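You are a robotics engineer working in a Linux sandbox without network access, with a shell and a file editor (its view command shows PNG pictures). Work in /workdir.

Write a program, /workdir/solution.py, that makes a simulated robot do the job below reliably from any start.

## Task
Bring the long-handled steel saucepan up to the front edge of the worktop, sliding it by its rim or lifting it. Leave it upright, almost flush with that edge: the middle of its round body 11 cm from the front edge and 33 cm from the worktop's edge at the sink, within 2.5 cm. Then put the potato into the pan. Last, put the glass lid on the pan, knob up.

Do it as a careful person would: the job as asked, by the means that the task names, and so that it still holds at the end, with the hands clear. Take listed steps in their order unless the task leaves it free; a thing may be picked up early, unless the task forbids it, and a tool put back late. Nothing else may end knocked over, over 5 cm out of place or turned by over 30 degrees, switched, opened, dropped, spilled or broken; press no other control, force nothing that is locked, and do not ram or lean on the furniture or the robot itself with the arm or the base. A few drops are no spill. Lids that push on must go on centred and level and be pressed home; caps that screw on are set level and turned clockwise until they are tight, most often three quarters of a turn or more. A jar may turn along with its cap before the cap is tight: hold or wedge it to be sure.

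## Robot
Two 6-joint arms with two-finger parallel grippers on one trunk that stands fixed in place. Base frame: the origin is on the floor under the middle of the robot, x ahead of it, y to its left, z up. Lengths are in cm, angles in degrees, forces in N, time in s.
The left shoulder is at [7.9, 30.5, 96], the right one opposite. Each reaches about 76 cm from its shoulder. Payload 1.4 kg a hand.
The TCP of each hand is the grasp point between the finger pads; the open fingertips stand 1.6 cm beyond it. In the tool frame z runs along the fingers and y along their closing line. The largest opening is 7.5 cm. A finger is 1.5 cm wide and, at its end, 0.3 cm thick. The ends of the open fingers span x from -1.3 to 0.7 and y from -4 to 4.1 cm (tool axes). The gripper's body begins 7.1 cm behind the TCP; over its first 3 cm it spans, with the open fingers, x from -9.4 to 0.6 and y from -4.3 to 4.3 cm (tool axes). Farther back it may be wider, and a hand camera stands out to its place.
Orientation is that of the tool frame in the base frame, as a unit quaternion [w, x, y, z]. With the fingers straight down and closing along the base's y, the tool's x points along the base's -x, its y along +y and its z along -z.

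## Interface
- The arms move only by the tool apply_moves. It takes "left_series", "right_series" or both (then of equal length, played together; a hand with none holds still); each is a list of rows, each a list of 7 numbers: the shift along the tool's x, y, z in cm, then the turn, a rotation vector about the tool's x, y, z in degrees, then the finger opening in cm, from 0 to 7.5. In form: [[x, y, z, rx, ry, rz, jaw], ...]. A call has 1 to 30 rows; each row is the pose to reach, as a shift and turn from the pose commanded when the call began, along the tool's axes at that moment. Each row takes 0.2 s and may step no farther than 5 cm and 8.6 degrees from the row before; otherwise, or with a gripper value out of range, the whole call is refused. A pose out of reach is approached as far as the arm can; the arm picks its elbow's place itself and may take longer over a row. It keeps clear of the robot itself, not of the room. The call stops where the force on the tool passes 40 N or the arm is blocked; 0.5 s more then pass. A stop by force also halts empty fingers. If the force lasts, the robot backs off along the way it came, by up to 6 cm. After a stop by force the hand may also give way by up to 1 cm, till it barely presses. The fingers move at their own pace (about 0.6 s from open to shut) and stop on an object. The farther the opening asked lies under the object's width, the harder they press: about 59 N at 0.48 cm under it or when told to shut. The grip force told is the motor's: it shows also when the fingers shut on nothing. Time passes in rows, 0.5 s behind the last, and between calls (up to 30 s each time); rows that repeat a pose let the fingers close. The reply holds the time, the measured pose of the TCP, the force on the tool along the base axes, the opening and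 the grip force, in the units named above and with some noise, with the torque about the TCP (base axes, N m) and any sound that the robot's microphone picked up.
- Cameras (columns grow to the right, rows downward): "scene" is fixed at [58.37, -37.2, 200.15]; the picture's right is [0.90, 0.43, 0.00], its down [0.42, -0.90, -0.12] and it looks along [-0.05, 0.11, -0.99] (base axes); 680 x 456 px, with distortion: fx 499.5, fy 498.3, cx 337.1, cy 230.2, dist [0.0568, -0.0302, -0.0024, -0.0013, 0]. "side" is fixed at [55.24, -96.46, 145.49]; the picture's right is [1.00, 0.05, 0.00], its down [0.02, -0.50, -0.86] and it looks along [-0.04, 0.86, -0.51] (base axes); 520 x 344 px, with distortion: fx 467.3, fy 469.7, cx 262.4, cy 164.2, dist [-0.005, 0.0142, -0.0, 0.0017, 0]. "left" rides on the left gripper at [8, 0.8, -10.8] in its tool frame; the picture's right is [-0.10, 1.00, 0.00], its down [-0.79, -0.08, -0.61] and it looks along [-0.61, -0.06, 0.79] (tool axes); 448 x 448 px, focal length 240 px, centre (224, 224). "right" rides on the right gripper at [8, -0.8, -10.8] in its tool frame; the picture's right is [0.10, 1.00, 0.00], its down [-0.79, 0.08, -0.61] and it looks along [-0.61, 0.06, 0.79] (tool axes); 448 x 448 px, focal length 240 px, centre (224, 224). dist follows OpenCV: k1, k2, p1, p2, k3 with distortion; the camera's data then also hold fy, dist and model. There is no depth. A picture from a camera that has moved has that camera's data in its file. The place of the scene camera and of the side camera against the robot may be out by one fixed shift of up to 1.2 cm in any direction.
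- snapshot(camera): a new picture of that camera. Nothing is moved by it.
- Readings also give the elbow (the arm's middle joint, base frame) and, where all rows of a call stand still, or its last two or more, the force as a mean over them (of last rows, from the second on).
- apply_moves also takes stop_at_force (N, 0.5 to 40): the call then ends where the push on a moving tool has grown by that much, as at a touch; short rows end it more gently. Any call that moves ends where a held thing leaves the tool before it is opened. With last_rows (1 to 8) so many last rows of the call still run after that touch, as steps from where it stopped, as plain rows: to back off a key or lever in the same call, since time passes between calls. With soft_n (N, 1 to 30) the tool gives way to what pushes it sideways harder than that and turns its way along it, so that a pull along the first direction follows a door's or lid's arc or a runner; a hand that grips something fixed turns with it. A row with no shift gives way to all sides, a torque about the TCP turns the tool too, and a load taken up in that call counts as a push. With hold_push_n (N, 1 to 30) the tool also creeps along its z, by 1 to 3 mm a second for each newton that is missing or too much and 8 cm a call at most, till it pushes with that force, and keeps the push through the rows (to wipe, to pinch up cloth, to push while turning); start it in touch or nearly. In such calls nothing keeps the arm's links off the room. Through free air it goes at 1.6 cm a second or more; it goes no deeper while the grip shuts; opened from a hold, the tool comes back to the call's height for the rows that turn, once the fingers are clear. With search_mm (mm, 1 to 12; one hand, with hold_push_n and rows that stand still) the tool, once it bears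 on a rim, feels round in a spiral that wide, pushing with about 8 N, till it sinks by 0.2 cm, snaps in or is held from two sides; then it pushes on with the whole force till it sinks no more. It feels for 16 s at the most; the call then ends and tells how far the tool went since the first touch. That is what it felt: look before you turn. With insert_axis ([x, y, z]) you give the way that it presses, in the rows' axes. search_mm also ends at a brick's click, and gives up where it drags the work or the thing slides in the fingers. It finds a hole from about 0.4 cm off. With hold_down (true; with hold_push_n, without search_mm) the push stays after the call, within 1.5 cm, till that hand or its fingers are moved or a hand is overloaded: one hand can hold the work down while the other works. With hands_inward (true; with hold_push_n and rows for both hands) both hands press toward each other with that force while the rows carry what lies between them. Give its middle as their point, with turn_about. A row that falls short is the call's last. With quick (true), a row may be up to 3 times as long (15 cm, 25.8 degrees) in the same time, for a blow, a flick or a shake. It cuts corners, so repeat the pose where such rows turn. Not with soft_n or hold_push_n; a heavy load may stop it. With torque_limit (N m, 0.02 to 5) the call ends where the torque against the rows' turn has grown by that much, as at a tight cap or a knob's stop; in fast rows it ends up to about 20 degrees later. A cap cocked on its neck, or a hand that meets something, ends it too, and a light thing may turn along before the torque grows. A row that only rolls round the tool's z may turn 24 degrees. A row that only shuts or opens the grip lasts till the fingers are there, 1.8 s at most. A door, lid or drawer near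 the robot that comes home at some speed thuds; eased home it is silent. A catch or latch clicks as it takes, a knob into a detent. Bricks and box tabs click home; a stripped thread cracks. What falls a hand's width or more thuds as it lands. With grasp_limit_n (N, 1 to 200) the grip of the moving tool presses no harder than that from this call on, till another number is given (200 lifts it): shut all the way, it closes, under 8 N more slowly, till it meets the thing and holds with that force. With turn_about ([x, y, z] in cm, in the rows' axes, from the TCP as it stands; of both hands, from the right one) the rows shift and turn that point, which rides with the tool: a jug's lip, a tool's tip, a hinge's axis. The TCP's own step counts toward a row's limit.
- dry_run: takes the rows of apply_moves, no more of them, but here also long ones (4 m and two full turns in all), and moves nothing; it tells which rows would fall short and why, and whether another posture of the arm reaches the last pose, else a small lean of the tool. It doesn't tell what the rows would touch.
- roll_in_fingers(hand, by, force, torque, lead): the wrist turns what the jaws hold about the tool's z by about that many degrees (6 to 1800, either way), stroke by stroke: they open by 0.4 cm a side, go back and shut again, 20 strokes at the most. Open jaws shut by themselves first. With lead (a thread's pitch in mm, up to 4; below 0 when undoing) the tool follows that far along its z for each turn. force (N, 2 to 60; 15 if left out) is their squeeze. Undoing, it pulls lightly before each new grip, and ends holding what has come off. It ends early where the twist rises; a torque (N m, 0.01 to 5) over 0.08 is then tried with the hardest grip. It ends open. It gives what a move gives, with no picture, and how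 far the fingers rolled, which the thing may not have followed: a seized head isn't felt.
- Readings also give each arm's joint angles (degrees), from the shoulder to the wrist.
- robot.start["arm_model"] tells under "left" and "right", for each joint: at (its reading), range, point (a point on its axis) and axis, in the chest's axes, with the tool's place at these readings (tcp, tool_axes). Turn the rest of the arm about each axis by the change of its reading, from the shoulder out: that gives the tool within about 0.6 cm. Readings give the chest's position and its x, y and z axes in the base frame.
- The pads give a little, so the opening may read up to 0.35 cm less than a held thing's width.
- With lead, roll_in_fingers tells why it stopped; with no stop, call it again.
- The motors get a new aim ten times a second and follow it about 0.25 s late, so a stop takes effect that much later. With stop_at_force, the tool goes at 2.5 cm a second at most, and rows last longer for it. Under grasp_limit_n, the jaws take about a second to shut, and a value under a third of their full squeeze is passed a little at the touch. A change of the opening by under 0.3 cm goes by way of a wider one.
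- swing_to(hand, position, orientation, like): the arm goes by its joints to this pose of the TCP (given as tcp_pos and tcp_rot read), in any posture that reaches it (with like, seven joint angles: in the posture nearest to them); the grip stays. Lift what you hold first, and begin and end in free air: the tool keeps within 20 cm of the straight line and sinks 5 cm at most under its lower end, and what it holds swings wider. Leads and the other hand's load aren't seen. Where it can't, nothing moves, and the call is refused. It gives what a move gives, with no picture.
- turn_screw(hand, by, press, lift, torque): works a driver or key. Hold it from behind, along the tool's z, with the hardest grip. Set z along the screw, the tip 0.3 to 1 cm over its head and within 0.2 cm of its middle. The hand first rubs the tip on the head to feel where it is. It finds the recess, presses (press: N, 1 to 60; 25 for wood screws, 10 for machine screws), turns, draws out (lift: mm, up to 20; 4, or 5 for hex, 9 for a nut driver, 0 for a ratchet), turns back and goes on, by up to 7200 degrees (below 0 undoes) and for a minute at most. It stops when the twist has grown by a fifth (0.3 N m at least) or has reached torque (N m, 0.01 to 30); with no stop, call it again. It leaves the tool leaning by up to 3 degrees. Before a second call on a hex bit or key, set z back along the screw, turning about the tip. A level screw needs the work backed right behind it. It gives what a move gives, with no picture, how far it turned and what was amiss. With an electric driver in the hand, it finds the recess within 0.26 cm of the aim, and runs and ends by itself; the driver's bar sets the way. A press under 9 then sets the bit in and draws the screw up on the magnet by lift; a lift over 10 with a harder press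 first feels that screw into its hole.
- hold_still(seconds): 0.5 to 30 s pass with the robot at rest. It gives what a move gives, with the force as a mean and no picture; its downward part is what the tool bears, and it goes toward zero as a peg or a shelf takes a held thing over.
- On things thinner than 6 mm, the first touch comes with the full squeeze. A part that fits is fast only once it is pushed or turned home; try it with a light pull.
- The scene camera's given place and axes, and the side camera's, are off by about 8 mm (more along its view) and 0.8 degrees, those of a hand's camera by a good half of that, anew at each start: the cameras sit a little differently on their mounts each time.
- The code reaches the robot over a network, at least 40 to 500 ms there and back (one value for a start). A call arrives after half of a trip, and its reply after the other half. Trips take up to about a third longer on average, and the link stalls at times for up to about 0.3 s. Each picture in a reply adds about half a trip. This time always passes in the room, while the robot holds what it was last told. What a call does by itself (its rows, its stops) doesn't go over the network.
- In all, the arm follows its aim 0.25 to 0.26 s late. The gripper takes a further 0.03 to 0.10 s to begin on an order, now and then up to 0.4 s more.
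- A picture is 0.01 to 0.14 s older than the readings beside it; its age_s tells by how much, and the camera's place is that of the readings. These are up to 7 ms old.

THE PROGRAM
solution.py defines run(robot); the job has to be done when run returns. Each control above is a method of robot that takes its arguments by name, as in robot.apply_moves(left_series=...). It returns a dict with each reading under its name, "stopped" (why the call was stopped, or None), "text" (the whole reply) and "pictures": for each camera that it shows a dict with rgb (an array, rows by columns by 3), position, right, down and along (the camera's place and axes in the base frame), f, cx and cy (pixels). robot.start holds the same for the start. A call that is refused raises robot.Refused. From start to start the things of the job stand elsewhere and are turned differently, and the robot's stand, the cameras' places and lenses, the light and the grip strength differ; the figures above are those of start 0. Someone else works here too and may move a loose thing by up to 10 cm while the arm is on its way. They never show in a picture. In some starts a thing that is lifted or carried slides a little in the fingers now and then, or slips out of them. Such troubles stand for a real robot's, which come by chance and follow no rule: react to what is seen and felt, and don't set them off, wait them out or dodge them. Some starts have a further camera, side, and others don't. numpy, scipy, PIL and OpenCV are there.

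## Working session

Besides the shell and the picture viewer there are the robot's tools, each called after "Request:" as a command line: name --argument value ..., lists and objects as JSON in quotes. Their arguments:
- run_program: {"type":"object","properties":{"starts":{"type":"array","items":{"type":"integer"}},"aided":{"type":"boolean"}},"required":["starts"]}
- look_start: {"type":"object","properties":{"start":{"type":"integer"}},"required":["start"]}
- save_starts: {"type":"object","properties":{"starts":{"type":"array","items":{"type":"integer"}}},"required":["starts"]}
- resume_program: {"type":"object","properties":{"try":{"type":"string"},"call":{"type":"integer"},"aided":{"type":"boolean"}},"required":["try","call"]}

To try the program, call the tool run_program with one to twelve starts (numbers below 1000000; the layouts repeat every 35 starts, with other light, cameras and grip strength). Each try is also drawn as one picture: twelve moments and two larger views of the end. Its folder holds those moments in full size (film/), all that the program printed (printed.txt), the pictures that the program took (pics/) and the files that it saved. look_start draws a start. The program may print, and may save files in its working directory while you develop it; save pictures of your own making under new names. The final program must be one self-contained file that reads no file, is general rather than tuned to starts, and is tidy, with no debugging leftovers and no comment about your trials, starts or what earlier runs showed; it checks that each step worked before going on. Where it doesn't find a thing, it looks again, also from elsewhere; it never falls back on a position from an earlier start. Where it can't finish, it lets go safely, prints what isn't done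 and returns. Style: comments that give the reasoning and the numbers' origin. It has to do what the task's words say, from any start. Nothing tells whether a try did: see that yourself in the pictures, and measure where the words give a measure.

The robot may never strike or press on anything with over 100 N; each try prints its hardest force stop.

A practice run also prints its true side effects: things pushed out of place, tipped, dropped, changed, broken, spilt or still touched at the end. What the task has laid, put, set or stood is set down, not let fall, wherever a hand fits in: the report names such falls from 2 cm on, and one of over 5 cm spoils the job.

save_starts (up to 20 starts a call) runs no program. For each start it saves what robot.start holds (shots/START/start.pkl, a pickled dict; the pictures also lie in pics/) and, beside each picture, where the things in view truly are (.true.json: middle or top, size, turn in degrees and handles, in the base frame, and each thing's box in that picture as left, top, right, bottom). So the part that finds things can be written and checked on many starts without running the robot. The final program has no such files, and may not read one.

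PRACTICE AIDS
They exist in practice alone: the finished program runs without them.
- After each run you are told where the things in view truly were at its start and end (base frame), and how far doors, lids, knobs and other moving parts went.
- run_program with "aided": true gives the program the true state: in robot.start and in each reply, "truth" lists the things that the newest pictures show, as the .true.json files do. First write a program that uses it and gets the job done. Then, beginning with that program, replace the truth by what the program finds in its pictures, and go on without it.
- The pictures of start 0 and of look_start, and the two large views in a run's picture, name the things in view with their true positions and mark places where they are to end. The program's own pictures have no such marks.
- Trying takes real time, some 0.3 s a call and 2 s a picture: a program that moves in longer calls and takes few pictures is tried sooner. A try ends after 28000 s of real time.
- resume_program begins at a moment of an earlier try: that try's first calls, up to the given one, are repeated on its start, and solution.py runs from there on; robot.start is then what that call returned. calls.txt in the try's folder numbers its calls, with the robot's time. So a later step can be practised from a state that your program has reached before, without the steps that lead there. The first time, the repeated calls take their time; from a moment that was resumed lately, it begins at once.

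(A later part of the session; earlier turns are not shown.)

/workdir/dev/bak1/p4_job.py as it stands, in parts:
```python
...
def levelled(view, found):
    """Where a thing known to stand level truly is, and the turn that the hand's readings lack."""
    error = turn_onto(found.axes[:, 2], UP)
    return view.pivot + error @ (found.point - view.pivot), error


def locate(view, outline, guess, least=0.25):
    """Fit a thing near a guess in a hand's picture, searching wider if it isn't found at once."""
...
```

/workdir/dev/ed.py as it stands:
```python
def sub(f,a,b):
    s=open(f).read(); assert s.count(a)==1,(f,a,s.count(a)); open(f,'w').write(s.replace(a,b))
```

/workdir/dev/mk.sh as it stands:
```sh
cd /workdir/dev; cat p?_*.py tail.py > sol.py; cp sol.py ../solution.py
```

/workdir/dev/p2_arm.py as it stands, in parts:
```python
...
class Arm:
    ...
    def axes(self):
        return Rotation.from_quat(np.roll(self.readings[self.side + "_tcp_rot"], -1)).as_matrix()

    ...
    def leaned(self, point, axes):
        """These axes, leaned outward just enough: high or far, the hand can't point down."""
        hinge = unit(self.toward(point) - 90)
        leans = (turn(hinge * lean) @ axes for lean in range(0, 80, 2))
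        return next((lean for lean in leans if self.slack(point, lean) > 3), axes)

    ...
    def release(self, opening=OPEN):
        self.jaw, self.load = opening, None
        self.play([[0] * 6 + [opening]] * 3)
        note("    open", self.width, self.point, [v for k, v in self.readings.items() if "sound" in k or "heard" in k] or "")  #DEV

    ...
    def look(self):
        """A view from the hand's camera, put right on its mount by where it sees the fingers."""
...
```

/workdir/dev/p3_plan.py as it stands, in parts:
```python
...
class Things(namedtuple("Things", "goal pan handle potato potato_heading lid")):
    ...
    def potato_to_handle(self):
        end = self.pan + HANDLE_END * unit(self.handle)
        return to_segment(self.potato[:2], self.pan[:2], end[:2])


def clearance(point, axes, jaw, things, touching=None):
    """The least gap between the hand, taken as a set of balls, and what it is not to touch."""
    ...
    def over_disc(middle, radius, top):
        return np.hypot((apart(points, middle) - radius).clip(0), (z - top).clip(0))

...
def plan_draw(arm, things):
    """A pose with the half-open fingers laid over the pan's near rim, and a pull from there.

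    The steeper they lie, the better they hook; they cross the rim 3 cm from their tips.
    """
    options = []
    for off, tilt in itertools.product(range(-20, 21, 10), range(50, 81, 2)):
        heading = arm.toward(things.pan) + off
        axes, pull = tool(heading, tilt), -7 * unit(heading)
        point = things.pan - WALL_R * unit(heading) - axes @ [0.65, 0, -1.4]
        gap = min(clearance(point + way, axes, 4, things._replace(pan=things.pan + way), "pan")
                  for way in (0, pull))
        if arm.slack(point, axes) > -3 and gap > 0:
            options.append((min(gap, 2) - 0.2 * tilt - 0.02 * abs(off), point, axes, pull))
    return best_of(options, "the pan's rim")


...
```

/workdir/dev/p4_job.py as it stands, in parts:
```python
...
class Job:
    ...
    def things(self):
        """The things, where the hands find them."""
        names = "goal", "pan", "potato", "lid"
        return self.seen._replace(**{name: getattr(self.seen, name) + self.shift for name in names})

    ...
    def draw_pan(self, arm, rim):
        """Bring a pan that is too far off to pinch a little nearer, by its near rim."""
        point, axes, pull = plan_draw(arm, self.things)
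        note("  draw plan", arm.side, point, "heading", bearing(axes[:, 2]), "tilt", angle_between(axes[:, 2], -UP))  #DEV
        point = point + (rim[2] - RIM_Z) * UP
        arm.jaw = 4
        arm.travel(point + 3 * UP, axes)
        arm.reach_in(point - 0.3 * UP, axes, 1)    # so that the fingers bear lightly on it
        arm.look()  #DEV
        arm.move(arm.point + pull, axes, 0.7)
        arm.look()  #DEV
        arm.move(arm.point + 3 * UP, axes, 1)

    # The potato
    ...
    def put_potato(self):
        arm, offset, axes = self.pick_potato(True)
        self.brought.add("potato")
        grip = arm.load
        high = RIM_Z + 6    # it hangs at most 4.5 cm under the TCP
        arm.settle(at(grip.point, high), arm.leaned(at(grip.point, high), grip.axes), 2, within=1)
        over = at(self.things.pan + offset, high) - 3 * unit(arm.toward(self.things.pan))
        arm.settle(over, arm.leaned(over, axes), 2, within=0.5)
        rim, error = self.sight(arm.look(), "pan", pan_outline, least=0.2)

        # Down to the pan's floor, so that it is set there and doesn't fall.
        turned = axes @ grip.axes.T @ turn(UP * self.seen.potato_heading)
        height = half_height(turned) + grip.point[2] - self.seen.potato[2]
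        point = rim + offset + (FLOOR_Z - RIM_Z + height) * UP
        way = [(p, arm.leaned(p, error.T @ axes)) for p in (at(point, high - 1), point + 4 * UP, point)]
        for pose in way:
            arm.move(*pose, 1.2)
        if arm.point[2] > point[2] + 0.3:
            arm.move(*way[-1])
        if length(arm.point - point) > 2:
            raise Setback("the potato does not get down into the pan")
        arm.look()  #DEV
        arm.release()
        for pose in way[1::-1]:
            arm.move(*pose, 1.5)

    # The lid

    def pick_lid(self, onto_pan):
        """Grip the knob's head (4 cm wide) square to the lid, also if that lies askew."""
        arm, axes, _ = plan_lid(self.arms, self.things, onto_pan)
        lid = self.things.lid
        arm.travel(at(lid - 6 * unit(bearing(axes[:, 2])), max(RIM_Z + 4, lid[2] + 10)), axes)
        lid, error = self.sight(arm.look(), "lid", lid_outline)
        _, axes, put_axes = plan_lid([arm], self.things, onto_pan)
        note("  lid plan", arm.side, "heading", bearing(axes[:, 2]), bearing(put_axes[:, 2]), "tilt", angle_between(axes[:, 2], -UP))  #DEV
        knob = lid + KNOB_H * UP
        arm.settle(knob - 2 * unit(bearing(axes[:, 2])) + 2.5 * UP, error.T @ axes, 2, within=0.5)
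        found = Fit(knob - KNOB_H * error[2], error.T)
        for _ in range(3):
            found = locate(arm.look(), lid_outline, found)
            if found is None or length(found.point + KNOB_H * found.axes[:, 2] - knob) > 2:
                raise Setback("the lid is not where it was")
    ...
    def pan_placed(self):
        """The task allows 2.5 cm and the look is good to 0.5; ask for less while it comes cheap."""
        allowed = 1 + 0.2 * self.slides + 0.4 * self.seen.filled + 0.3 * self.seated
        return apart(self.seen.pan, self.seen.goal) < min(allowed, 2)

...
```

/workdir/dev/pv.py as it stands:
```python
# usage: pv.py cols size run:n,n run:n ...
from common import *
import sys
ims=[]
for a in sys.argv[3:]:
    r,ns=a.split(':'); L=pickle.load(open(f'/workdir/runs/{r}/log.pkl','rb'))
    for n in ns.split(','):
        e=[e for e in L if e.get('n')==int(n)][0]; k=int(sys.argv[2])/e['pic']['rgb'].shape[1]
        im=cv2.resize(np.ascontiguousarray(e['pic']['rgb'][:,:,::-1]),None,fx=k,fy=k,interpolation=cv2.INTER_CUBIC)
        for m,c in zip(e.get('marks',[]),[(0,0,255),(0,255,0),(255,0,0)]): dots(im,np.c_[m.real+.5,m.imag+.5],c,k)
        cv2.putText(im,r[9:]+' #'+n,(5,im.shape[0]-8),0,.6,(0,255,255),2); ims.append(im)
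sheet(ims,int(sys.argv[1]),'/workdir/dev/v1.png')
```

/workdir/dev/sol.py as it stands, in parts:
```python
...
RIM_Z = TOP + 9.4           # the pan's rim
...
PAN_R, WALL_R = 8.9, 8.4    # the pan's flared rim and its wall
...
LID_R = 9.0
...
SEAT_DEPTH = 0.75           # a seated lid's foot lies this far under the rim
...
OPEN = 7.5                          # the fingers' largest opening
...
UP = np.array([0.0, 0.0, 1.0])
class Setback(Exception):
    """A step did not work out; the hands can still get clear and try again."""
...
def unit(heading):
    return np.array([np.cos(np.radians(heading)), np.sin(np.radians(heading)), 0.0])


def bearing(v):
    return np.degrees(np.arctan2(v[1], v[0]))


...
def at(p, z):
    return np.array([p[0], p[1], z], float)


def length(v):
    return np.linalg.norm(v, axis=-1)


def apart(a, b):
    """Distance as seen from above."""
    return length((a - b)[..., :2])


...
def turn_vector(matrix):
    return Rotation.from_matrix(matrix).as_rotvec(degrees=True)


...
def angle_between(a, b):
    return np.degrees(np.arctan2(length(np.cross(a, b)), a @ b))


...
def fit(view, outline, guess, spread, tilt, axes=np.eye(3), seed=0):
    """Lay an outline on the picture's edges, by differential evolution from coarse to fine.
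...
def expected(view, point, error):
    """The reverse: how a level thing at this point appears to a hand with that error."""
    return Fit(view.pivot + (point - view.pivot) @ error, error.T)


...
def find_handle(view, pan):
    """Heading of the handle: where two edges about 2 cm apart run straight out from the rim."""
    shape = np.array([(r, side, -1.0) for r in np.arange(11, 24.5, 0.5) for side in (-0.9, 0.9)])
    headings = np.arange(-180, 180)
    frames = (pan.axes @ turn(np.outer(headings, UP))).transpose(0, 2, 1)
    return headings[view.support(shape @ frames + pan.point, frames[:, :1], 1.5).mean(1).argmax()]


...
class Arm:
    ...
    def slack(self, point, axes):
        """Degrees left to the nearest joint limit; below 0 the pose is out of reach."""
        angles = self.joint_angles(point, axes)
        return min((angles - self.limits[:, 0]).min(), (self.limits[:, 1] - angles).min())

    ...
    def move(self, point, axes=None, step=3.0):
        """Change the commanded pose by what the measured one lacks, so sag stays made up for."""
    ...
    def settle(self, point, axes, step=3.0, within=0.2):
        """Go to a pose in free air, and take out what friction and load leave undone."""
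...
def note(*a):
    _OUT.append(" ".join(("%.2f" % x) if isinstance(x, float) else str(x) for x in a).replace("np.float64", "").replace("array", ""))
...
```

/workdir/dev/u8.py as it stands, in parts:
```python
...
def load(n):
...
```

```bash
cd /workdir/runs; awk '/STEP/{n++} n<=1' 019_start143/notes.txt | cut -c1-200; grep "STEP\|SETBACK" 019_start143/notes.txt
```

```text
#1 scene t 97.90 pan [ 78.21 -17.61  94.9 ] y-88 t0 pot [ 47.  -38.9  92.6] y122 t0 lid [53.7 21.6 92.9] y-86 t0
  scores [0.41 0.35] [0.44]
  view (([ 80.73, -16.07,  99.4 ]), (0.41)) (([55.93, 23.73, 90.  ]), (0.44)) (([ 49.06, -37.52,  92.65]), (-63.28448446192945))
SURVEY [51.35 -8.4  90.  ] [ 80.73 -16.07  99.4 ] -89 [ 49.06 -37.52  92.65] -63.28 [55.93 23.73 90.  ] pan off [29.38 -7.67  9.4 ]
STEP slide_pan
    r to [ 68.94 -18.27 109.  ] err [-0.14 -0.29  0.32] [ 0.66 -0.08 -0.48] lag [ 0.14  0.29 -0.32] F [-13.8, -2.5, -6.8] w 7.47  
    r to [ 68.94 -18.27 109.  ] err [-0.06 -0.02  0.61] [ 0.14 -0.55 -0.03] lag [ 0.19  0.3  -0.93] F [2.1, -0.6, 2.1] w 7.47  
    r to [ 68.94 -18.27 109.  ] err [-0.03  0.03 -0.36] [-0.01  0.43  0.07] lag [ 0.22  0.27 -0.57] F [3.5, 0.7, 2.7] w 7.47  
#5 right t 106.20 pan [ 78.21 -17.61  94.9 ] y-88 t0 pot [ 47.  -38.9  92.6] y122 t0 lid [53.7 21.6 92.9] y-86 t0
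  fingers [ 0.74  0.43  0.23 -0.76]
  locate pan_outline [ 78.47 -17.08 102.12] [ 1.39 -4.23  0.  ] [0.2  0.46 0.52] guess [ 80.73 -16.07  99.4 ]
  confirm pan [ 77.96 -17.25 101.41] shift [-2.78 -1.18  0.  ]
  draw plan right [ 71.19 -18.45  99.16] heading 10.05 tilt 56.00
    r to [ 71.19 -18.45 109.  ] err [-0.31  0.24  0.19] [-0.02  0.45  0.32] lag [ 0.53  0.03 -0.76] F [-6.4, -0.2, -1.6] w 4.00  
    r to [ 71.19 -18.45 104.16] err [0.27 0.28 0.06] [ 0.11 -0.72  0.26] lag [ 0.25 -0.25 -0.82] F [4.8, 1.1, 2.1] w 4.00  
    r to [ 71.19 -18.45 100.86] err [1.34 0.36 5.04] [ 1.77 -8.93  0.11] lag [-1.09 -0.62 -5.86] F [-4.0, -0.9, 3.4] w 4.00  
#9 right t 110.80 pan [ 78.21 -17.61  94.9 ] y-88 t0 pot [ 47.  -38.9  92.6] y122 t0 lid [53.7 21.6 92.9] y-86 t0
    r to [ 65.64 -19.31 105.9 ] err [-0.17 -0.19 -4.78] [-1.41  6.66  0.05] lag [-0.92 -0.43 -1.08] F [13.7, 1.3, 6.1] w 4.00  
#11 right t 113.90 pan [ 74.39 -17.76  94.9 ] y-83 t0 pot [ 47.  -38.9  92.6] y122 t0 lid [53.7 21.6 92.9] y-86 t0
    r to [ 65.47 -19.5  104.12] err [-1.03 -0.23 -1.83] [-0.89  3.77  0.05] lag [ 0.11 -0.2   0.75] F [12.9, 2.5, 3.2] w 4.00  
    r to [ 64.44 -19.73 109.  ] err [-0.07  0.01  1.52] [ 0.21 -1.59 -0.03] lag [ 0.18 -0.21 -0.77] F [6.8, 0.7, 3.6] w 4.00  
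    r to [ 23.21 -54.58 109.  ] err [-0.09  0.07 -0.65] [ 0.54  1.12 -0.36] lag [ 0.27 -0.28 -0.12] F [0.1, 1.2, -2.9] w 7.51  
#15 scene t 120.90 pan [ 74.19 -17.76  94.9 ] y-83 t0 pot [ 47.  -38.9  92.6] y122 t0 lid [53.7 21.6 92.9] y-86 t0
  scores [0.42] [0.44]
  view (([ 76.68, -16.33,  99.4 ]), (0.42)) (([55.93, 23.73, 90.  ]), (0.44)) (([ 49.07, -37.54,  92.65]), (-63.3269164238642))
SURVEY [51.35 -8.4  90.  ] [ 76.68 -16.33  99.4 ] -84 [ 49.07 -37.54  92.65] -63.33 [55.93 23.73 90.  ] pan off [25.33 -7.93  9.4 ]
STEP slide_pan
STEP slide_pan
STEP put_potato
STEP put_lid
```

View /workdir/runs/019_start143/film.png

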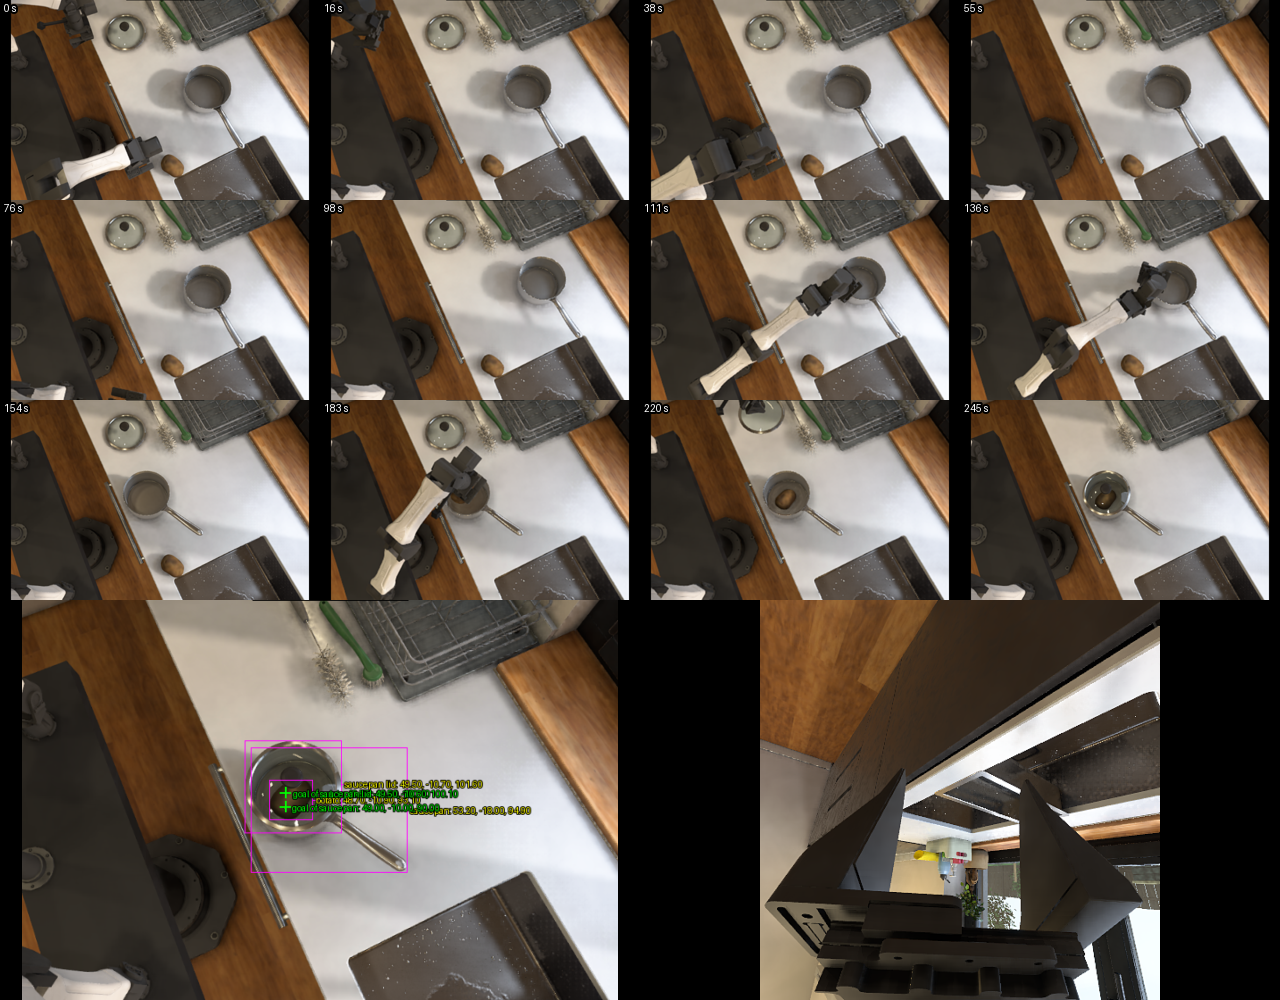

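```bash
cd /workdir/dev; python3 - <<'EOF'
import pickle
L=pickle.load(open('/workdir/runs/019_start143/log.pkl','rb'))
for e in L[1:16]:
    if 'pic' in e: continue
    s=e['st']; print(s['time'], s['right_tcp_pos'], s['right_joint angles'], s['right_elbow'], s['right_wrist_force'])
print(L[8]['st']['text'])
print(L[0]['st']['arm_model']['right']['range'], L[0]['st']['arm_model']['right']['at'])
EOF
python3 pv.py 2 448 019_start143:9,11
```

```text
104.6 [68.8, -18.56, 109.32] [10.3, 42.8, 0.0, 42.4, 29.5, 89.9, 0.7] [25.58, -26.32, 115.48] [-13.8, -2.5, -6.8]
105.4 [68.88, -18.29, 109.61] [10.6, 43.4, 0.0, 41.0, 30.1, 90.0, 0.0] [25.88, -26.35, 115.36] [2.1, -0.6, 2.1]
106.2 [68.91, -18.24, 108.64] [10.6, 43.7, 0.0, 42.0, 29.7, 90.0, 0.0] [25.86, -26.63, 115.09] [3.5, 0.7, 2.7]
108.3 [70.88, -18.21, 109.19] [10.3, 45.2, 0.0, 42.2, 23.0, 89.9, 0.0] [26.62, -26.0, 114.66] [-6.4, -0.2, -1.6]
109.4 [71.46, -18.17, 104.22] [10.2, 49.3, 0.0, 42.5, 23.6, 90.0, 0.0] [27.77, -25.91, 112.96] [4.8, 1.1, 2.1]
110.8 [72.53, -18.09, 105.9] [10.1, 60.5, 0.0, 17.2, 37.1, 89.8, 0.1] [30.68, -25.7, 109.2] [-4.0, -0.9, 3.4]
113.9 [65.47, -19.5, 101.12] [10.0, 44.1, 0.0, 47.7, 38.9, 89.9, -0.3] [26.09, -26.71, 114.97] [13.7, 1.3, 6.1]
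115.5 [64.44, -19.73, 102.29] [10.0, 37.6, 0.0, 57.9, 32.4, 90.0, -0.2] [24.21, -26.84, 116.88] [12.9, 2.5, 3.2]
116.7 [64.37, -19.72, 110.52] [10.1, 38.2, 0.0, 41.2, 42.9, 90.1, -0.2] [23.99, -26.86, 116.62] [6.8, 0.7, 3.6]
120.9 [23.12, -54.51, 108.35] [-54.6, -11.9, 0.0, 94.9, 63.1, 90.9, 0.3] [4.14, -27.14, 121.92] [0.1, 1.2, -2.9]
time: 110.8
left_tcp_pos: [23.17, 54.52, 108.92]
left_tcp_rot: [0.266, -0.441, 0.847, 0.135]
left_wrist_force: [1.0, 0.2, 0.5]
left_ft_torque: [-0.03, 0.03, -0.03]
left_gripper_width: 7.49
left_grip_force: 0.1
left_joint angles: [-55.2, -12.1, 0.0, 94.0, 63.4, 89.6, -0.1]
left_elbow: [4.05, 27.21, 121.69]
right_tcp_pos: [72.53, -18.09, 105.9]
right_tcp_rot: [0.536, -0.074, 0.84, 0.049]
right_wrist_force: [-4.0, -0.9, 3.4]
right_ft_torque: [0.05, 0.0, -0.09]
right_gripper_width: 4.0
right_grip_force: 0.4
right_joint angles: [10.1, 60.5, 0.0, 17.2, 37.1, 89.8, 0.1]
right_elbow: [30.68, -25.7, 109.2]
right joints allow a turn about the tool's z of: [120.0, -120.0]
chest position: [-0.0, -0.01, 96.01]
chest axes: [[1.0, 0.0, 0.0], [0.0, 1.0, 0.0], [0.0, 0.0, 1.0]]
[[-148.0, 173.0], [-88.0, 118.0], [0.0, 0.0], [2.0, 175.0], [-88.0, 88.0], [2.0, 178.0], [-118.0, 118.0]] [-0.23, 7.84, 0.0, 118.28, 53.12, 90.47, -0.25]
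```

View /workdir/dev/v1.png

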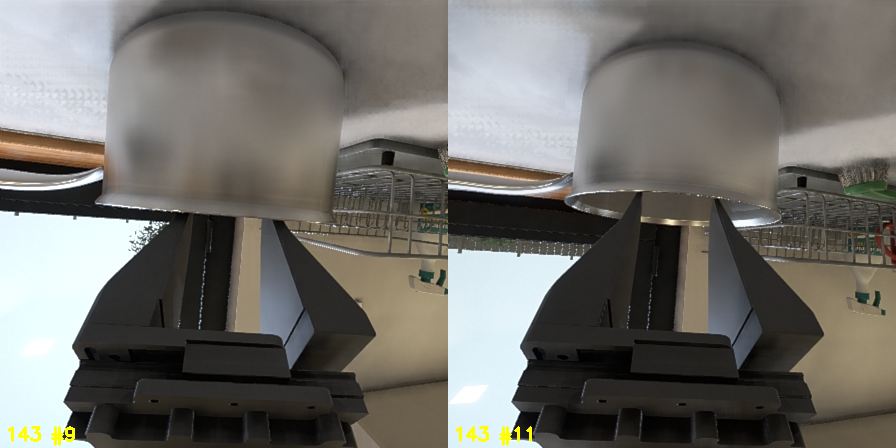

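```bash
cd /workdir/dev; cat u9.py; python3 - <<'EOF'
from ed import sub
sub('p3_plan.py', '''        if arm.slack(point, axes) > -3 and gap > 0:
            options.append((min(gap, 2) - 0.2 * tilt - 0.02 * abs(off), point, axes, pull))
''', '''        slack = arm.slack(point + 2 * UP, axes)    # stretched out, the hand reads 2 cm too high
        if slack > -3 and gap > 0:
            merit = 0.3 * min(slack, 12) + min(gap, 2) - 0.2 * tilt - 0.02 * abs(off)
            options.append((merit, point, axes, pull))
''')
sub('p4_job.py', '''        arm.move(arm.point + 3 * UP, axes, 1)
''', '''        arm.settle(arm.point + 4 * UP, axes, 1, within=1)
''')
EOF
sh mk.sh; python3 u9.py
```

```text
from u8 import *
for n in (0,4,8,21):
    arms,th=load(n); a=min(arms,key=lambda a:S.apart(a.base,th.pan)); o=[]
    for d in (72,74,76,78,80):
        t=th._replace(pan=S.at(a.base+d*S.unit(a.toward(th.pan)),S.RIM_Z))
        try: p,ax,pull=S.plan_draw(a,t); o.append('%d:t%.0f g%.1f'%(d,S.angle_between(ax[:,2],-S.UP),S.clearance(p,ax,4,t,'pan')))
        except S.Setback: o.append('%d:--'%d)
    print(n,*o)
0 72:t60 g3.9 74:t64 g3.9 76:t70 g3.2 78:t76 g1.9 80:t80 g1.2
4 72:t60 g3.9 74:t64 g3.9 76:t70 g3.2 78:t76 g1.9 80:t80 g1.2
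8 72:t60 g3.6 74:t64 g3.9 76:t70 g3.2 78:t76 g1.9 80:t80 g1.2
21 72:t60 g3.9 74:t64 g3.9 76:t70 g3.2 78:t76 g1.9 80:t80 g1.2
```

Request:
resume_program --try "016_start143" --call 52 --aided true

```text
start 143: the program ran to its end; ended at 251 s after 101 calls; force stops 0; side effects: none; picture: runs/020_start143/film.png
truly, at the start (base frame, cm): saucepan middle [71.5, -26.6, 94.9], turned -90.0 degrees; long worktop top [52.0, 32.0, 90.0], turned -90.0 degrees; potato middle [47.0, -38.9, 92.6], turned 122.0 degrees; saucepan lid middle [53.7, 21.6, 92.9], turned -86.0 degrees; dishwasher start button middle [40.4, -33.5, 79.1], slid to -0.0 (shut 0.0, open 0.2); dishwasher program dial middle [39.5, -5.7, 79.7], turned to 0.0 degrees (shut 0.0, open 240.0); dishwasher power button middle [40.4, 0.0, 79.1], slid to -0.0 (shut 0.0, open 0.2); cutlery drawer middle [58.2, 50.5, 72.7], slid to 0.0 (shut 0.0, open 46.0); bottle brush middle [68.5, 20.0, 93.2], turned -92.0 degrees
truly, at the end (base frame, cm): saucepan middle [53.3, -18.2, 94.9], turned -63.0 degrees; long worktop top [52.0, 32.0, 90.0], turned -90.0 degrees; potato middle [49.0, -10.9, 93.1], turned -151.0 degrees; saucepan lid middle [49.6, -10.8, 101.5], turned -118.0 degrees
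truly, parts that move: dishwasher start button slides from 0 (shut) to 2 (open) mm: -0 at the start, -0 to -0 on the way, -0 at the end; dishwasher program dial turns from 0 (shut) to 240 (open) degrees: 0 at the start, 0 to 0 on the way, 0 at the end; dishwasher power button slides from 0 (shut) to 2 (open) mm: -0 at the start, -0 to -0 on the way, -0 at the end; cutlery drawer slides from 0 (shut) to 460 (open) mm: 0 at the start, 0 to 0 on the way, 0 at the end
Done: the pan stands at the front edge, with the potato in it and the lid on.
```

```bash
cd /workdir/runs; awk '/STEP put/{exit} /draw plan/{n=1} n' 020_start143/notes.txt | cut -c1-170; grep "STEP\|SETBACK" 020_start143/notes.txt
```

```text
  draw plan right [ 71.18 -18.5   99.32] heading 10.02 tilt 62.00
    r to [ 71.18 -18.5  109.  ] err [-0.22  0.29  0.72] [-0.01 -0.79  0.29] lag [ 0.53 -0.03 -1.1 ] F [1.1, 0.4, 1.0] w 4.00  
    r to [ 71.18 -18.5  104.29] err [ 0.28  0.14 -0.55] [-0.07 -0.16  0.08] lag [ 0.25 -0.16 -0.55] F [-3.6, -0.6, -0.5] w 4.00  
    r to [ 71.18 -18.5  104.29] err [ 0.   -0.01 -0.24] [-0.13  0.5   0.08] lag [ 0.24 -0.15 -0.3 ] F [-9.7, -1.3, -3.9] w 4.00  
    r to [ 71.18 -18.5  100.99] err [0.31 0.08 0.31] [ 0.25 -0.64  0.13] lag [-0.07 -0.23 -0.61] F [-1.5, -0.7, -0.4] w 4.00  
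    r to [ 71.18 -18.5  100.99] err [0.19 0.03 0.31] [ 0.22 -0.8  -0.02] lag [-0.27 -0.25 -0.91] F [-11.7, -2.7, -3.1] w 4.00  
#10 right t 112.20 pan [ 78.21 -17.61  94.9 ] y-88 t0 pot [ 47.  -38.9  92.6] y122 t0 lid [53.7 21.6 92.9] y-86 t0
    r to [ 64.48 -19.69 101.3 ] err [0.56 0.1  0.16] [ 0.1  -1.22  0.02] lag [-0.83 -0.35 -1.07] F [9.7, 1.6, 2.0] w 4.00  
#12 right t 115.20 pan [ 72.48 -18.23  94.9 ] y-85 t0 pot [ 47.  -38.9  92.6] y122 t0 lid [53.7 21.6 92.9] y-86 t0
    r to [ 65.04 -19.59 105.46] err [-0.98 -0.22 -0.55] [-0.48  2.5   0.  ] lag [ 0.15 -0.13 -0.52] F [-4.2, -0.7, -2.5] w 4.00  
    r to [ 65.04 -19.59 105.46] err [-0.37 -0.09 -0.05] [-0.02  0.84 -0.08] lag [ 0.52 -0.04 -0.47] F [-8.3, -1.1, -2.9] w 4.00  
    r to [ 64.67 -19.68 109.  ] err [ 0.3  -0.05  0.19] [ 0.19 -1.07  0.06] lag [ 0.22  0.01 -0.66] F [-8.7, -0.5, -5.0] w 4.00  
    r to [ 23.21 -54.58 109.  ] err [-0.02  0.09 -0.64] [ 0.47  1.2  -0.02] lag [ 0.24 -0.08 -0.02] F [1.0, 1.9, -1.6] w 7.49  
#17 scene t 123.60 pan [ 72.38 -18.23  94.9 ] y-85 t0 pot [ 47.  -38.9  92.6] y122 t0 lid [53.7 21.6 92.9] y-86 t0
  scores [0.42] [0.43]
  view (([ 74.68, -16.78,  99.4 ]), (0.42)) (([55.94, 23.73, 90.  ]), (0.43)) (([ 49.07, -37.54,  92.65]), (-63.76036330233598))
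SURVEY [51.35 -8.4  90.  ] [ 74.68 -16.78  99.4 ] -86 [ 49.07 -37.54  92.65] -63.76 [55.94 23.73 90.  ] pan off [23.33 -8.38  9.4 ]
STEP slide_pan
    r to [ 61.48 -19.59 109.  ] err [ 0.07 -0.16  0.32] [ 0.14 -0.52 -0.42] lag [-0.07  0.16 -0.32] F [-12.7, -2.3, -7.7] w 7.49  
    r to [ 61.48 -19.59 109.  ] err [-0.06  0.05  0.54] [ 0.19 -0.41 -0.01] lag [-0.    0.11 -0.86] F [-3.0, -1.2, -1.5] w 7.49  
    r to [ 61.48 -19.59 109.  ] err [-0.14  0.07 -0.54] [-0.19  0.84 -0.01] lag [ 0.14  0.04 -0.32] F [-12.2, -2.6, -6.8] w 7.49  
    r to [ 61.48 -19.59 109.  ] err [ 0.11  0.01 -0.19] [ 0.14  0.1  -0.01] lag [ 0.03  0.03 -0.13] F [-3.5, -1.3, -1.6] w 7.49  
#22 right t 131.70 pan [ 72.38 -18.23  94.9 ] y-85 t0 pot [ 47.  -38.9  92.6] y122 t0 lid [53.7 21.6 92.9] y-86 t0
  fingers [ 0.69  0.42  0.22 -0.69]
  locate pan_outline [ 72.85 -18.01 101.81] [ 1.12 -4.17  0.  ] [0.46 0.53 0.56] guess [ 73.28 -17.38  99.4 ]
  confirm pan [ 72.31 -18.15 100.98] shift [-2.38 -1.38  0.  ]
  slide plan right [ 66.89 -11.73  98.  ] heading 40.14 tilt 60.00 swing 26 way [-23.33   8.38  -9.4 ]
    r to [ 64.11 -14.   109.01] err [-0.5   0.12  0.39] [-0.07 -0.01  0.44] lag [ 0.53 -0.09 -0.52] F [-9.8, -0.8, -4.5] w 5.50  
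    r to [ 64.11 -14.   109.01] err [ 0.11  0.17 -0.14] [-0.16 -0.04  0.38] lag [ 0.42 -0.26 -0.38] F [-11.9, -1.0, -6.4] w 5.50  
#25 right t 135.50 pan [ 72.38 -18.23  94.9 ] y-85 t0 pot [ 47.  -38.9  92.6] y122 t0 lid [53.7 21.6 92.9] y-86 t0
  locate pan_outline [ 72.49 -18.1  101.47] [ 0.96 -3.64  0.  ] [0.32 0.32 0.34] guess [ 72.86 -18.   101.5 ]
    r to [ 66.89 -11.73  99.58] err [ 0.3  -0.14  0.81] [ 0.3  -1.13  0.29] lag [ 0.12 -0.12 -1.19] F [1.7, 0.0, 2.4] w 5.50  
    r to [ 66.89 -11.73  99.58] err [ 0.1  -0.13 -0.14] [-0.06  0.01 -0.27] lag [ 0.03  0.01 -1.06] F [-9.0, -2.8, -1.1] w 5.50  
    grip 0.81 37.70 [ 67.07 -11.65  99.42]
    r to [54.07 -8.81 99.42] err [ 1.61 -0.87 -0.07] [-1.58 -2.87 -2.12] lag [-1.66  0.67 -0.97] F [9.7, -0.3, 0.4] w 0.76  
    r to [41.42 -6.23 99.42] err [0.51 0.11 0.06] [-0.89 -1.52 -0.65] lag [-2.17  0.56 -1.03] F [8.5, 0.5, 1.0] w 0.77  
    open 4.46 [40.35 -5.72 98.78] 
    r to [ 40.35  -5.72 101.  ] err [-0.4  -0.22 -1.46] [-0.83  1.93 -0.19] lag [-0.19  0.38  1.13] F [-2.2, -0.5, -4.0] w 4.48  
    r to [ 39.95  -5.94 109.  ] err [-0.15  0.23  0.74] [ 0.66 -0.77  0.57] lag [-0.04  0.15  0.39] F [-1.4, -1.1, -3.0] w 4.50  
    r to [ 23.21 -54.58 109.  ] err [0.21 0.26 0.31] [-0.42 -0.68  0.57] lag [-0.26 -0.11  0.08] F [-1.7, 4.0, -5.5] w 7.50  
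#35 scene t 157.50 pan [ 49.53 -10.8   94.9 ] y-63 t0 pot [ 47.  -38.9  92.6] y122 t0 lid [53.7 21.6 92.9] y-86 t0
  scores [0.43] [0.43]
  view (([51.56, -9.36, 99.4 ]), (0.43)) (([55.98, 23.71, 90.  ]), (0.43)) (([ 49.07, -37.54,  92.65]), (-63.84504052729078))
SURVEY [51.35 -8.4  90.  ] [51.56 -9.36 99.4 ] -63 [ 49.07 -37.54  92.65] -63.85 [55.98 23.71 90.  ] pan off [ 0.21 -0.96  9.4 ]
STEP slide_pan
STEP slide_pan
STEP put_potato
STEP put_lid
```

```bash
cd /workdir/dev; for f in p?_*.py; do awk -v f=$f 'length>104 && !/#DEV$/ {print f":"FNR": "$0}' $f; done; cat w6.py
```

```text
p2_arm.py:112:             if length(self.point - point) < within and length(turn_vector(axes @ self.axes.T)) < 6 * within:
p3_plan.py:51:         gaps += [over_disc(things.lid, LID_R, things.lid[2] + 2.5), over_disc(things.lid, 2, things.lid[2] + 5.8)]
p3_plan.py:142:                     picks.append((0.2 * min(slack, 15) + 3 * min(gap, 2) - 0.06 * abs(tilt) - 0.2 * abs(lean), axes))
p3_plan.py:149:                 gap = min(clearance(p, arm.leaned(p, axes), OPEN, things, "potato") for p in (point, point + 3 * UP))
p3_plan.py:151:                 puts.append((0.2 * min(slack, 12) + 5 * min(gap, 1.5) - 0.05 * tilt - 0.2 * askew - 0.3 * short,
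p4_job.py:67:                 found.update(pan=at(levelled(view, pan)[0] - shift, RIM_Z), handle=find_handle(view, pan))
p4_job.py:260:             found, side = fit(view, pan_outline, pan.point, [0.15, 0.15, 0.05], 0.1, pan.axes), arm.axes[:, 1]
p4_job.py:283:             start += unit(bearing(start - things.pan)) * max(0, PAN_R + LID_R + 3 - apart(start, things.pan))
p4_job.py:310:         if lid is None or (angle_between(lid.axes[:, 2], home.axes[:, 2]) / 4 + apart(lid.point, home.point) / 0.8
p4_job.py:369:         if not self.pan_placed() or (not seen.filled and seen.potato_to_handle() < 6 and self.slides < 4):
from common import *
import glob,re,sys,json
import sol as S
W={}
for g in glob.glob('/workdir/shots/*/pics/*.true.json'):
    j=json.load(open(g))
    for t in (j if isinstance(j,list) else j.get('things',j.get('truth'))):
        if t['name']=='long worktop': W[int(g.split('/')[3])%35]=np.array(t.get('top',t.get('centre')))+[-3,-42,0]
        if t['name']=='bottle brush': W.setdefault(int(g.split('/')[3])%35,np.array(t['centre'])+[-19.5,-30,0])
pickle.dump(W,open('goals.pkl','wb'))
R=[]
for f in sorted(glob.glob('/workdir/runs/'+sys.argv[1]+'/notes.txt')):
    L=open(f).read().split('\n'); n=int(f.split('start')[1].split('/')[0]); goal=W[n%35]; out=[]; step=''
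    for l in L:
        if l.startswith('#') and 'scene' in l: pan=np.array(re.findall(r'\[(.*?)\]',l)[0].split(),float)
        if l.startswith('STEP'): step=l[5:]
        if l.startswith('SETBACK'): step=''
        if l.startswith('SURVEY') and step in('slide_pan','put_potato','put_lid'):
            est=np.array(re.findall(r'\[(.*?)\]',l)[-1].split(),float); out+=[step[-3:],(pan-goal)[:2],(est-pan+goal)[:2]]; R.append([len(step),*(pan-goal)[:2],*(est-pan+goal)[:2]])
    if len(sys.argv)>2: print(n,*out)
R=np.array(R)
for k in (9,10,7): r=R[R[:,0]==k][:,1:]; print(k,len(r),r.mean(0),r.std(0),abs(r).max(0))
```

```bash
cd /workdir/dev; python3 - <<'EOF'
from ed import sub
sub('p2_arm.py', '''            if length(self.point - point) < within and length(turn_vector(axes @ self.axes.T)) < 6 * within:
                return
''', '''            askew = length(turn_vector(axes @ self.axes.T))    # 6 degrees are 1 cm at the lid's edge
            if max(length(self.point - point), askew / 6) < within:
                return
''')
sub('p3_plan.py', '''        gaps += [over_disc(things.lid, LID_R, things.lid[2] + 2.5), over_disc(things.lid, 2, things.lid[2] + 5.8)]
''', '''        dome, knob = (LID_R, things.lid[2] + 2.5), (2, things.lid[2] + 5.8)
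        gaps += [over_disc(things.lid, *dome), over_disc(things.lid, *knob)]
''')
sub('p3_plan.py', '''                    picks.append((0.2 * min(slack, 15) + 3 * min(gap, 2) - 0.06 * abs(tilt) - 0.2 * abs(lean), axes))
''', '''                    merit = 0.2 * min(slack, 15) + 3 * min(gap, 2) - 0.06 * abs(tilt) - 0.2 * abs(lean)
                    picks.append((merit, axes))
''')
sub('p3_plan.py', '''                gap = min(clearance(p, arm.leaned(p, axes), OPEN, things, "potato") for p in (point, point + 3 * UP))
                askew = np.degrees(abs(axes[2, 1]))
                puts.append((0.2 * min(slack, 12) + 5 * min(gap, 1.5) - 0.05 * tilt - 0.2 * askew - 0.3 * short,
                             -short * unit(heading), axes))
''', '''                gap = min(clearance(p, arm.leaned(p, axes), OPEN, things, "potato")
                          for p in (point, point + 3 * UP))
                askew = np.degrees(abs(axes[2, 1]))
                merit = 0.2 * min(slack, 12) + 5 * min(gap, 1.5) - 0.05 * tilt - 0.2 * askew
                puts.append((merit - 0.3 * short, -short * unit(heading), axes))
''')
sub('p4_job.py', '''                found.update(pan=at(levelled(view, pan)[0] - shift, RIM_Z), handle=find_handle(view, pan))
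''', '''                found["pan"] = at(levelled(view, pan)[0] - shift, RIM_Z)
                found["handle"] = find_handle(view, pan)
''')
sub('p4_job.py', '''            found, side = fit(view, pan_outline, pan.point, [0.15, 0.15, 0.05], 0.1, pan.axes), arm.axes[:, 1]
''', '''            found = fit(view, pan_outline, pan.point, [0.15, 0.15, 0.05], 0.1, pan.axes)
            side = arm.axes[:, 1]
''')
sub('p4_job.py', '''            start += unit(bearing(start - things.pan)) * max(0, PAN_R + LID_R + 3 - apart(start, things.pan))
''', '''            lacking = PAN_R + LID_R + 3 - apart(start, things.pan)
            start += max(lacking, 0) * unit(bearing(start - things.pan))
''')
sub('p4_job.py', '''        arm.release()

        # A lid caught on the rim lies 4 degrees askew, 0.8 cm aside and 0.3 cm high. Seen from
        # the same spot as the pan, these three signs add up to 3, and to about 1 at most otherwise.
        arm.settle(*viewpoint, 1.5, within=0.4)
        view = arm.look()
        home = expected(view, rim - SEAT_DEPTH * UP, error)
        lid = locate(view, lid_outline, home)
        note("SEATED", lid and (angle_between(lid.axes[:, 2], home.axes[:, 2]), lid.point - home.point))  #DEV
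        if lid is None or (angle_between(lid.axes[:, 2], home.axes[:, 2]) / 4 + apart(lid.point, home.point) / 0.8
                           + (lid.point - home.point)[2] / 0.3) > 1.7:
            raise Setback("the lid does not lie level in the rim")
        self.seated = True
''', '''        arm.release()
        arm.settle(*viewpoint, 1.5, within=0.4)
        self.check_seat(arm.look(), rim, error)

    def check_seat(self, view, rim, error):
        """Compare the lid with the rim, as that was seen from the same spot.

        A lid caught on the rim lies 4 degrees askew, 0.8 cm aside and 0.3 cm high. These three
        signs then add up to 3; for a seated lid the fit's noise makes about 1 at most.
        """
        home = expected(view, rim - SEAT_DEPTH * UP, error)
        lid = locate(view, lid_outline, home)
        note("SEATED", lid and (angle_between(lid.axes[:, 2], home.axes[:, 2]), lid.point - home.point))  #DEV
        if lid is None:
            raise Setback("the lid is not to be seen on the pan")
        askew, off = angle_between(lid.axes[:, 2], home.axes[:, 2]), lid.point - home.point
        if askew / 4 + length(off[:2]) / 0.8 + off[2] / 0.3 > 1.7:
            raise Setback("the lid does not lie level in the rim")
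        self.seated = True
''')
sub('p4_job.py', '''        if not self.pan_placed() or (not seen.filled and seen.potato_to_handle() < 6 and self.slides < 4):
''', '''        under_handle = not seen.filled and seen.potato_to_handle() < 6    # no room for the fingers
        if not self.pan_placed() or (under_handle and self.slides < 4):
''')
EOF
sh mk.sh; cd ..; python3 -B -c "import solution"
```

```text
(no output)
```

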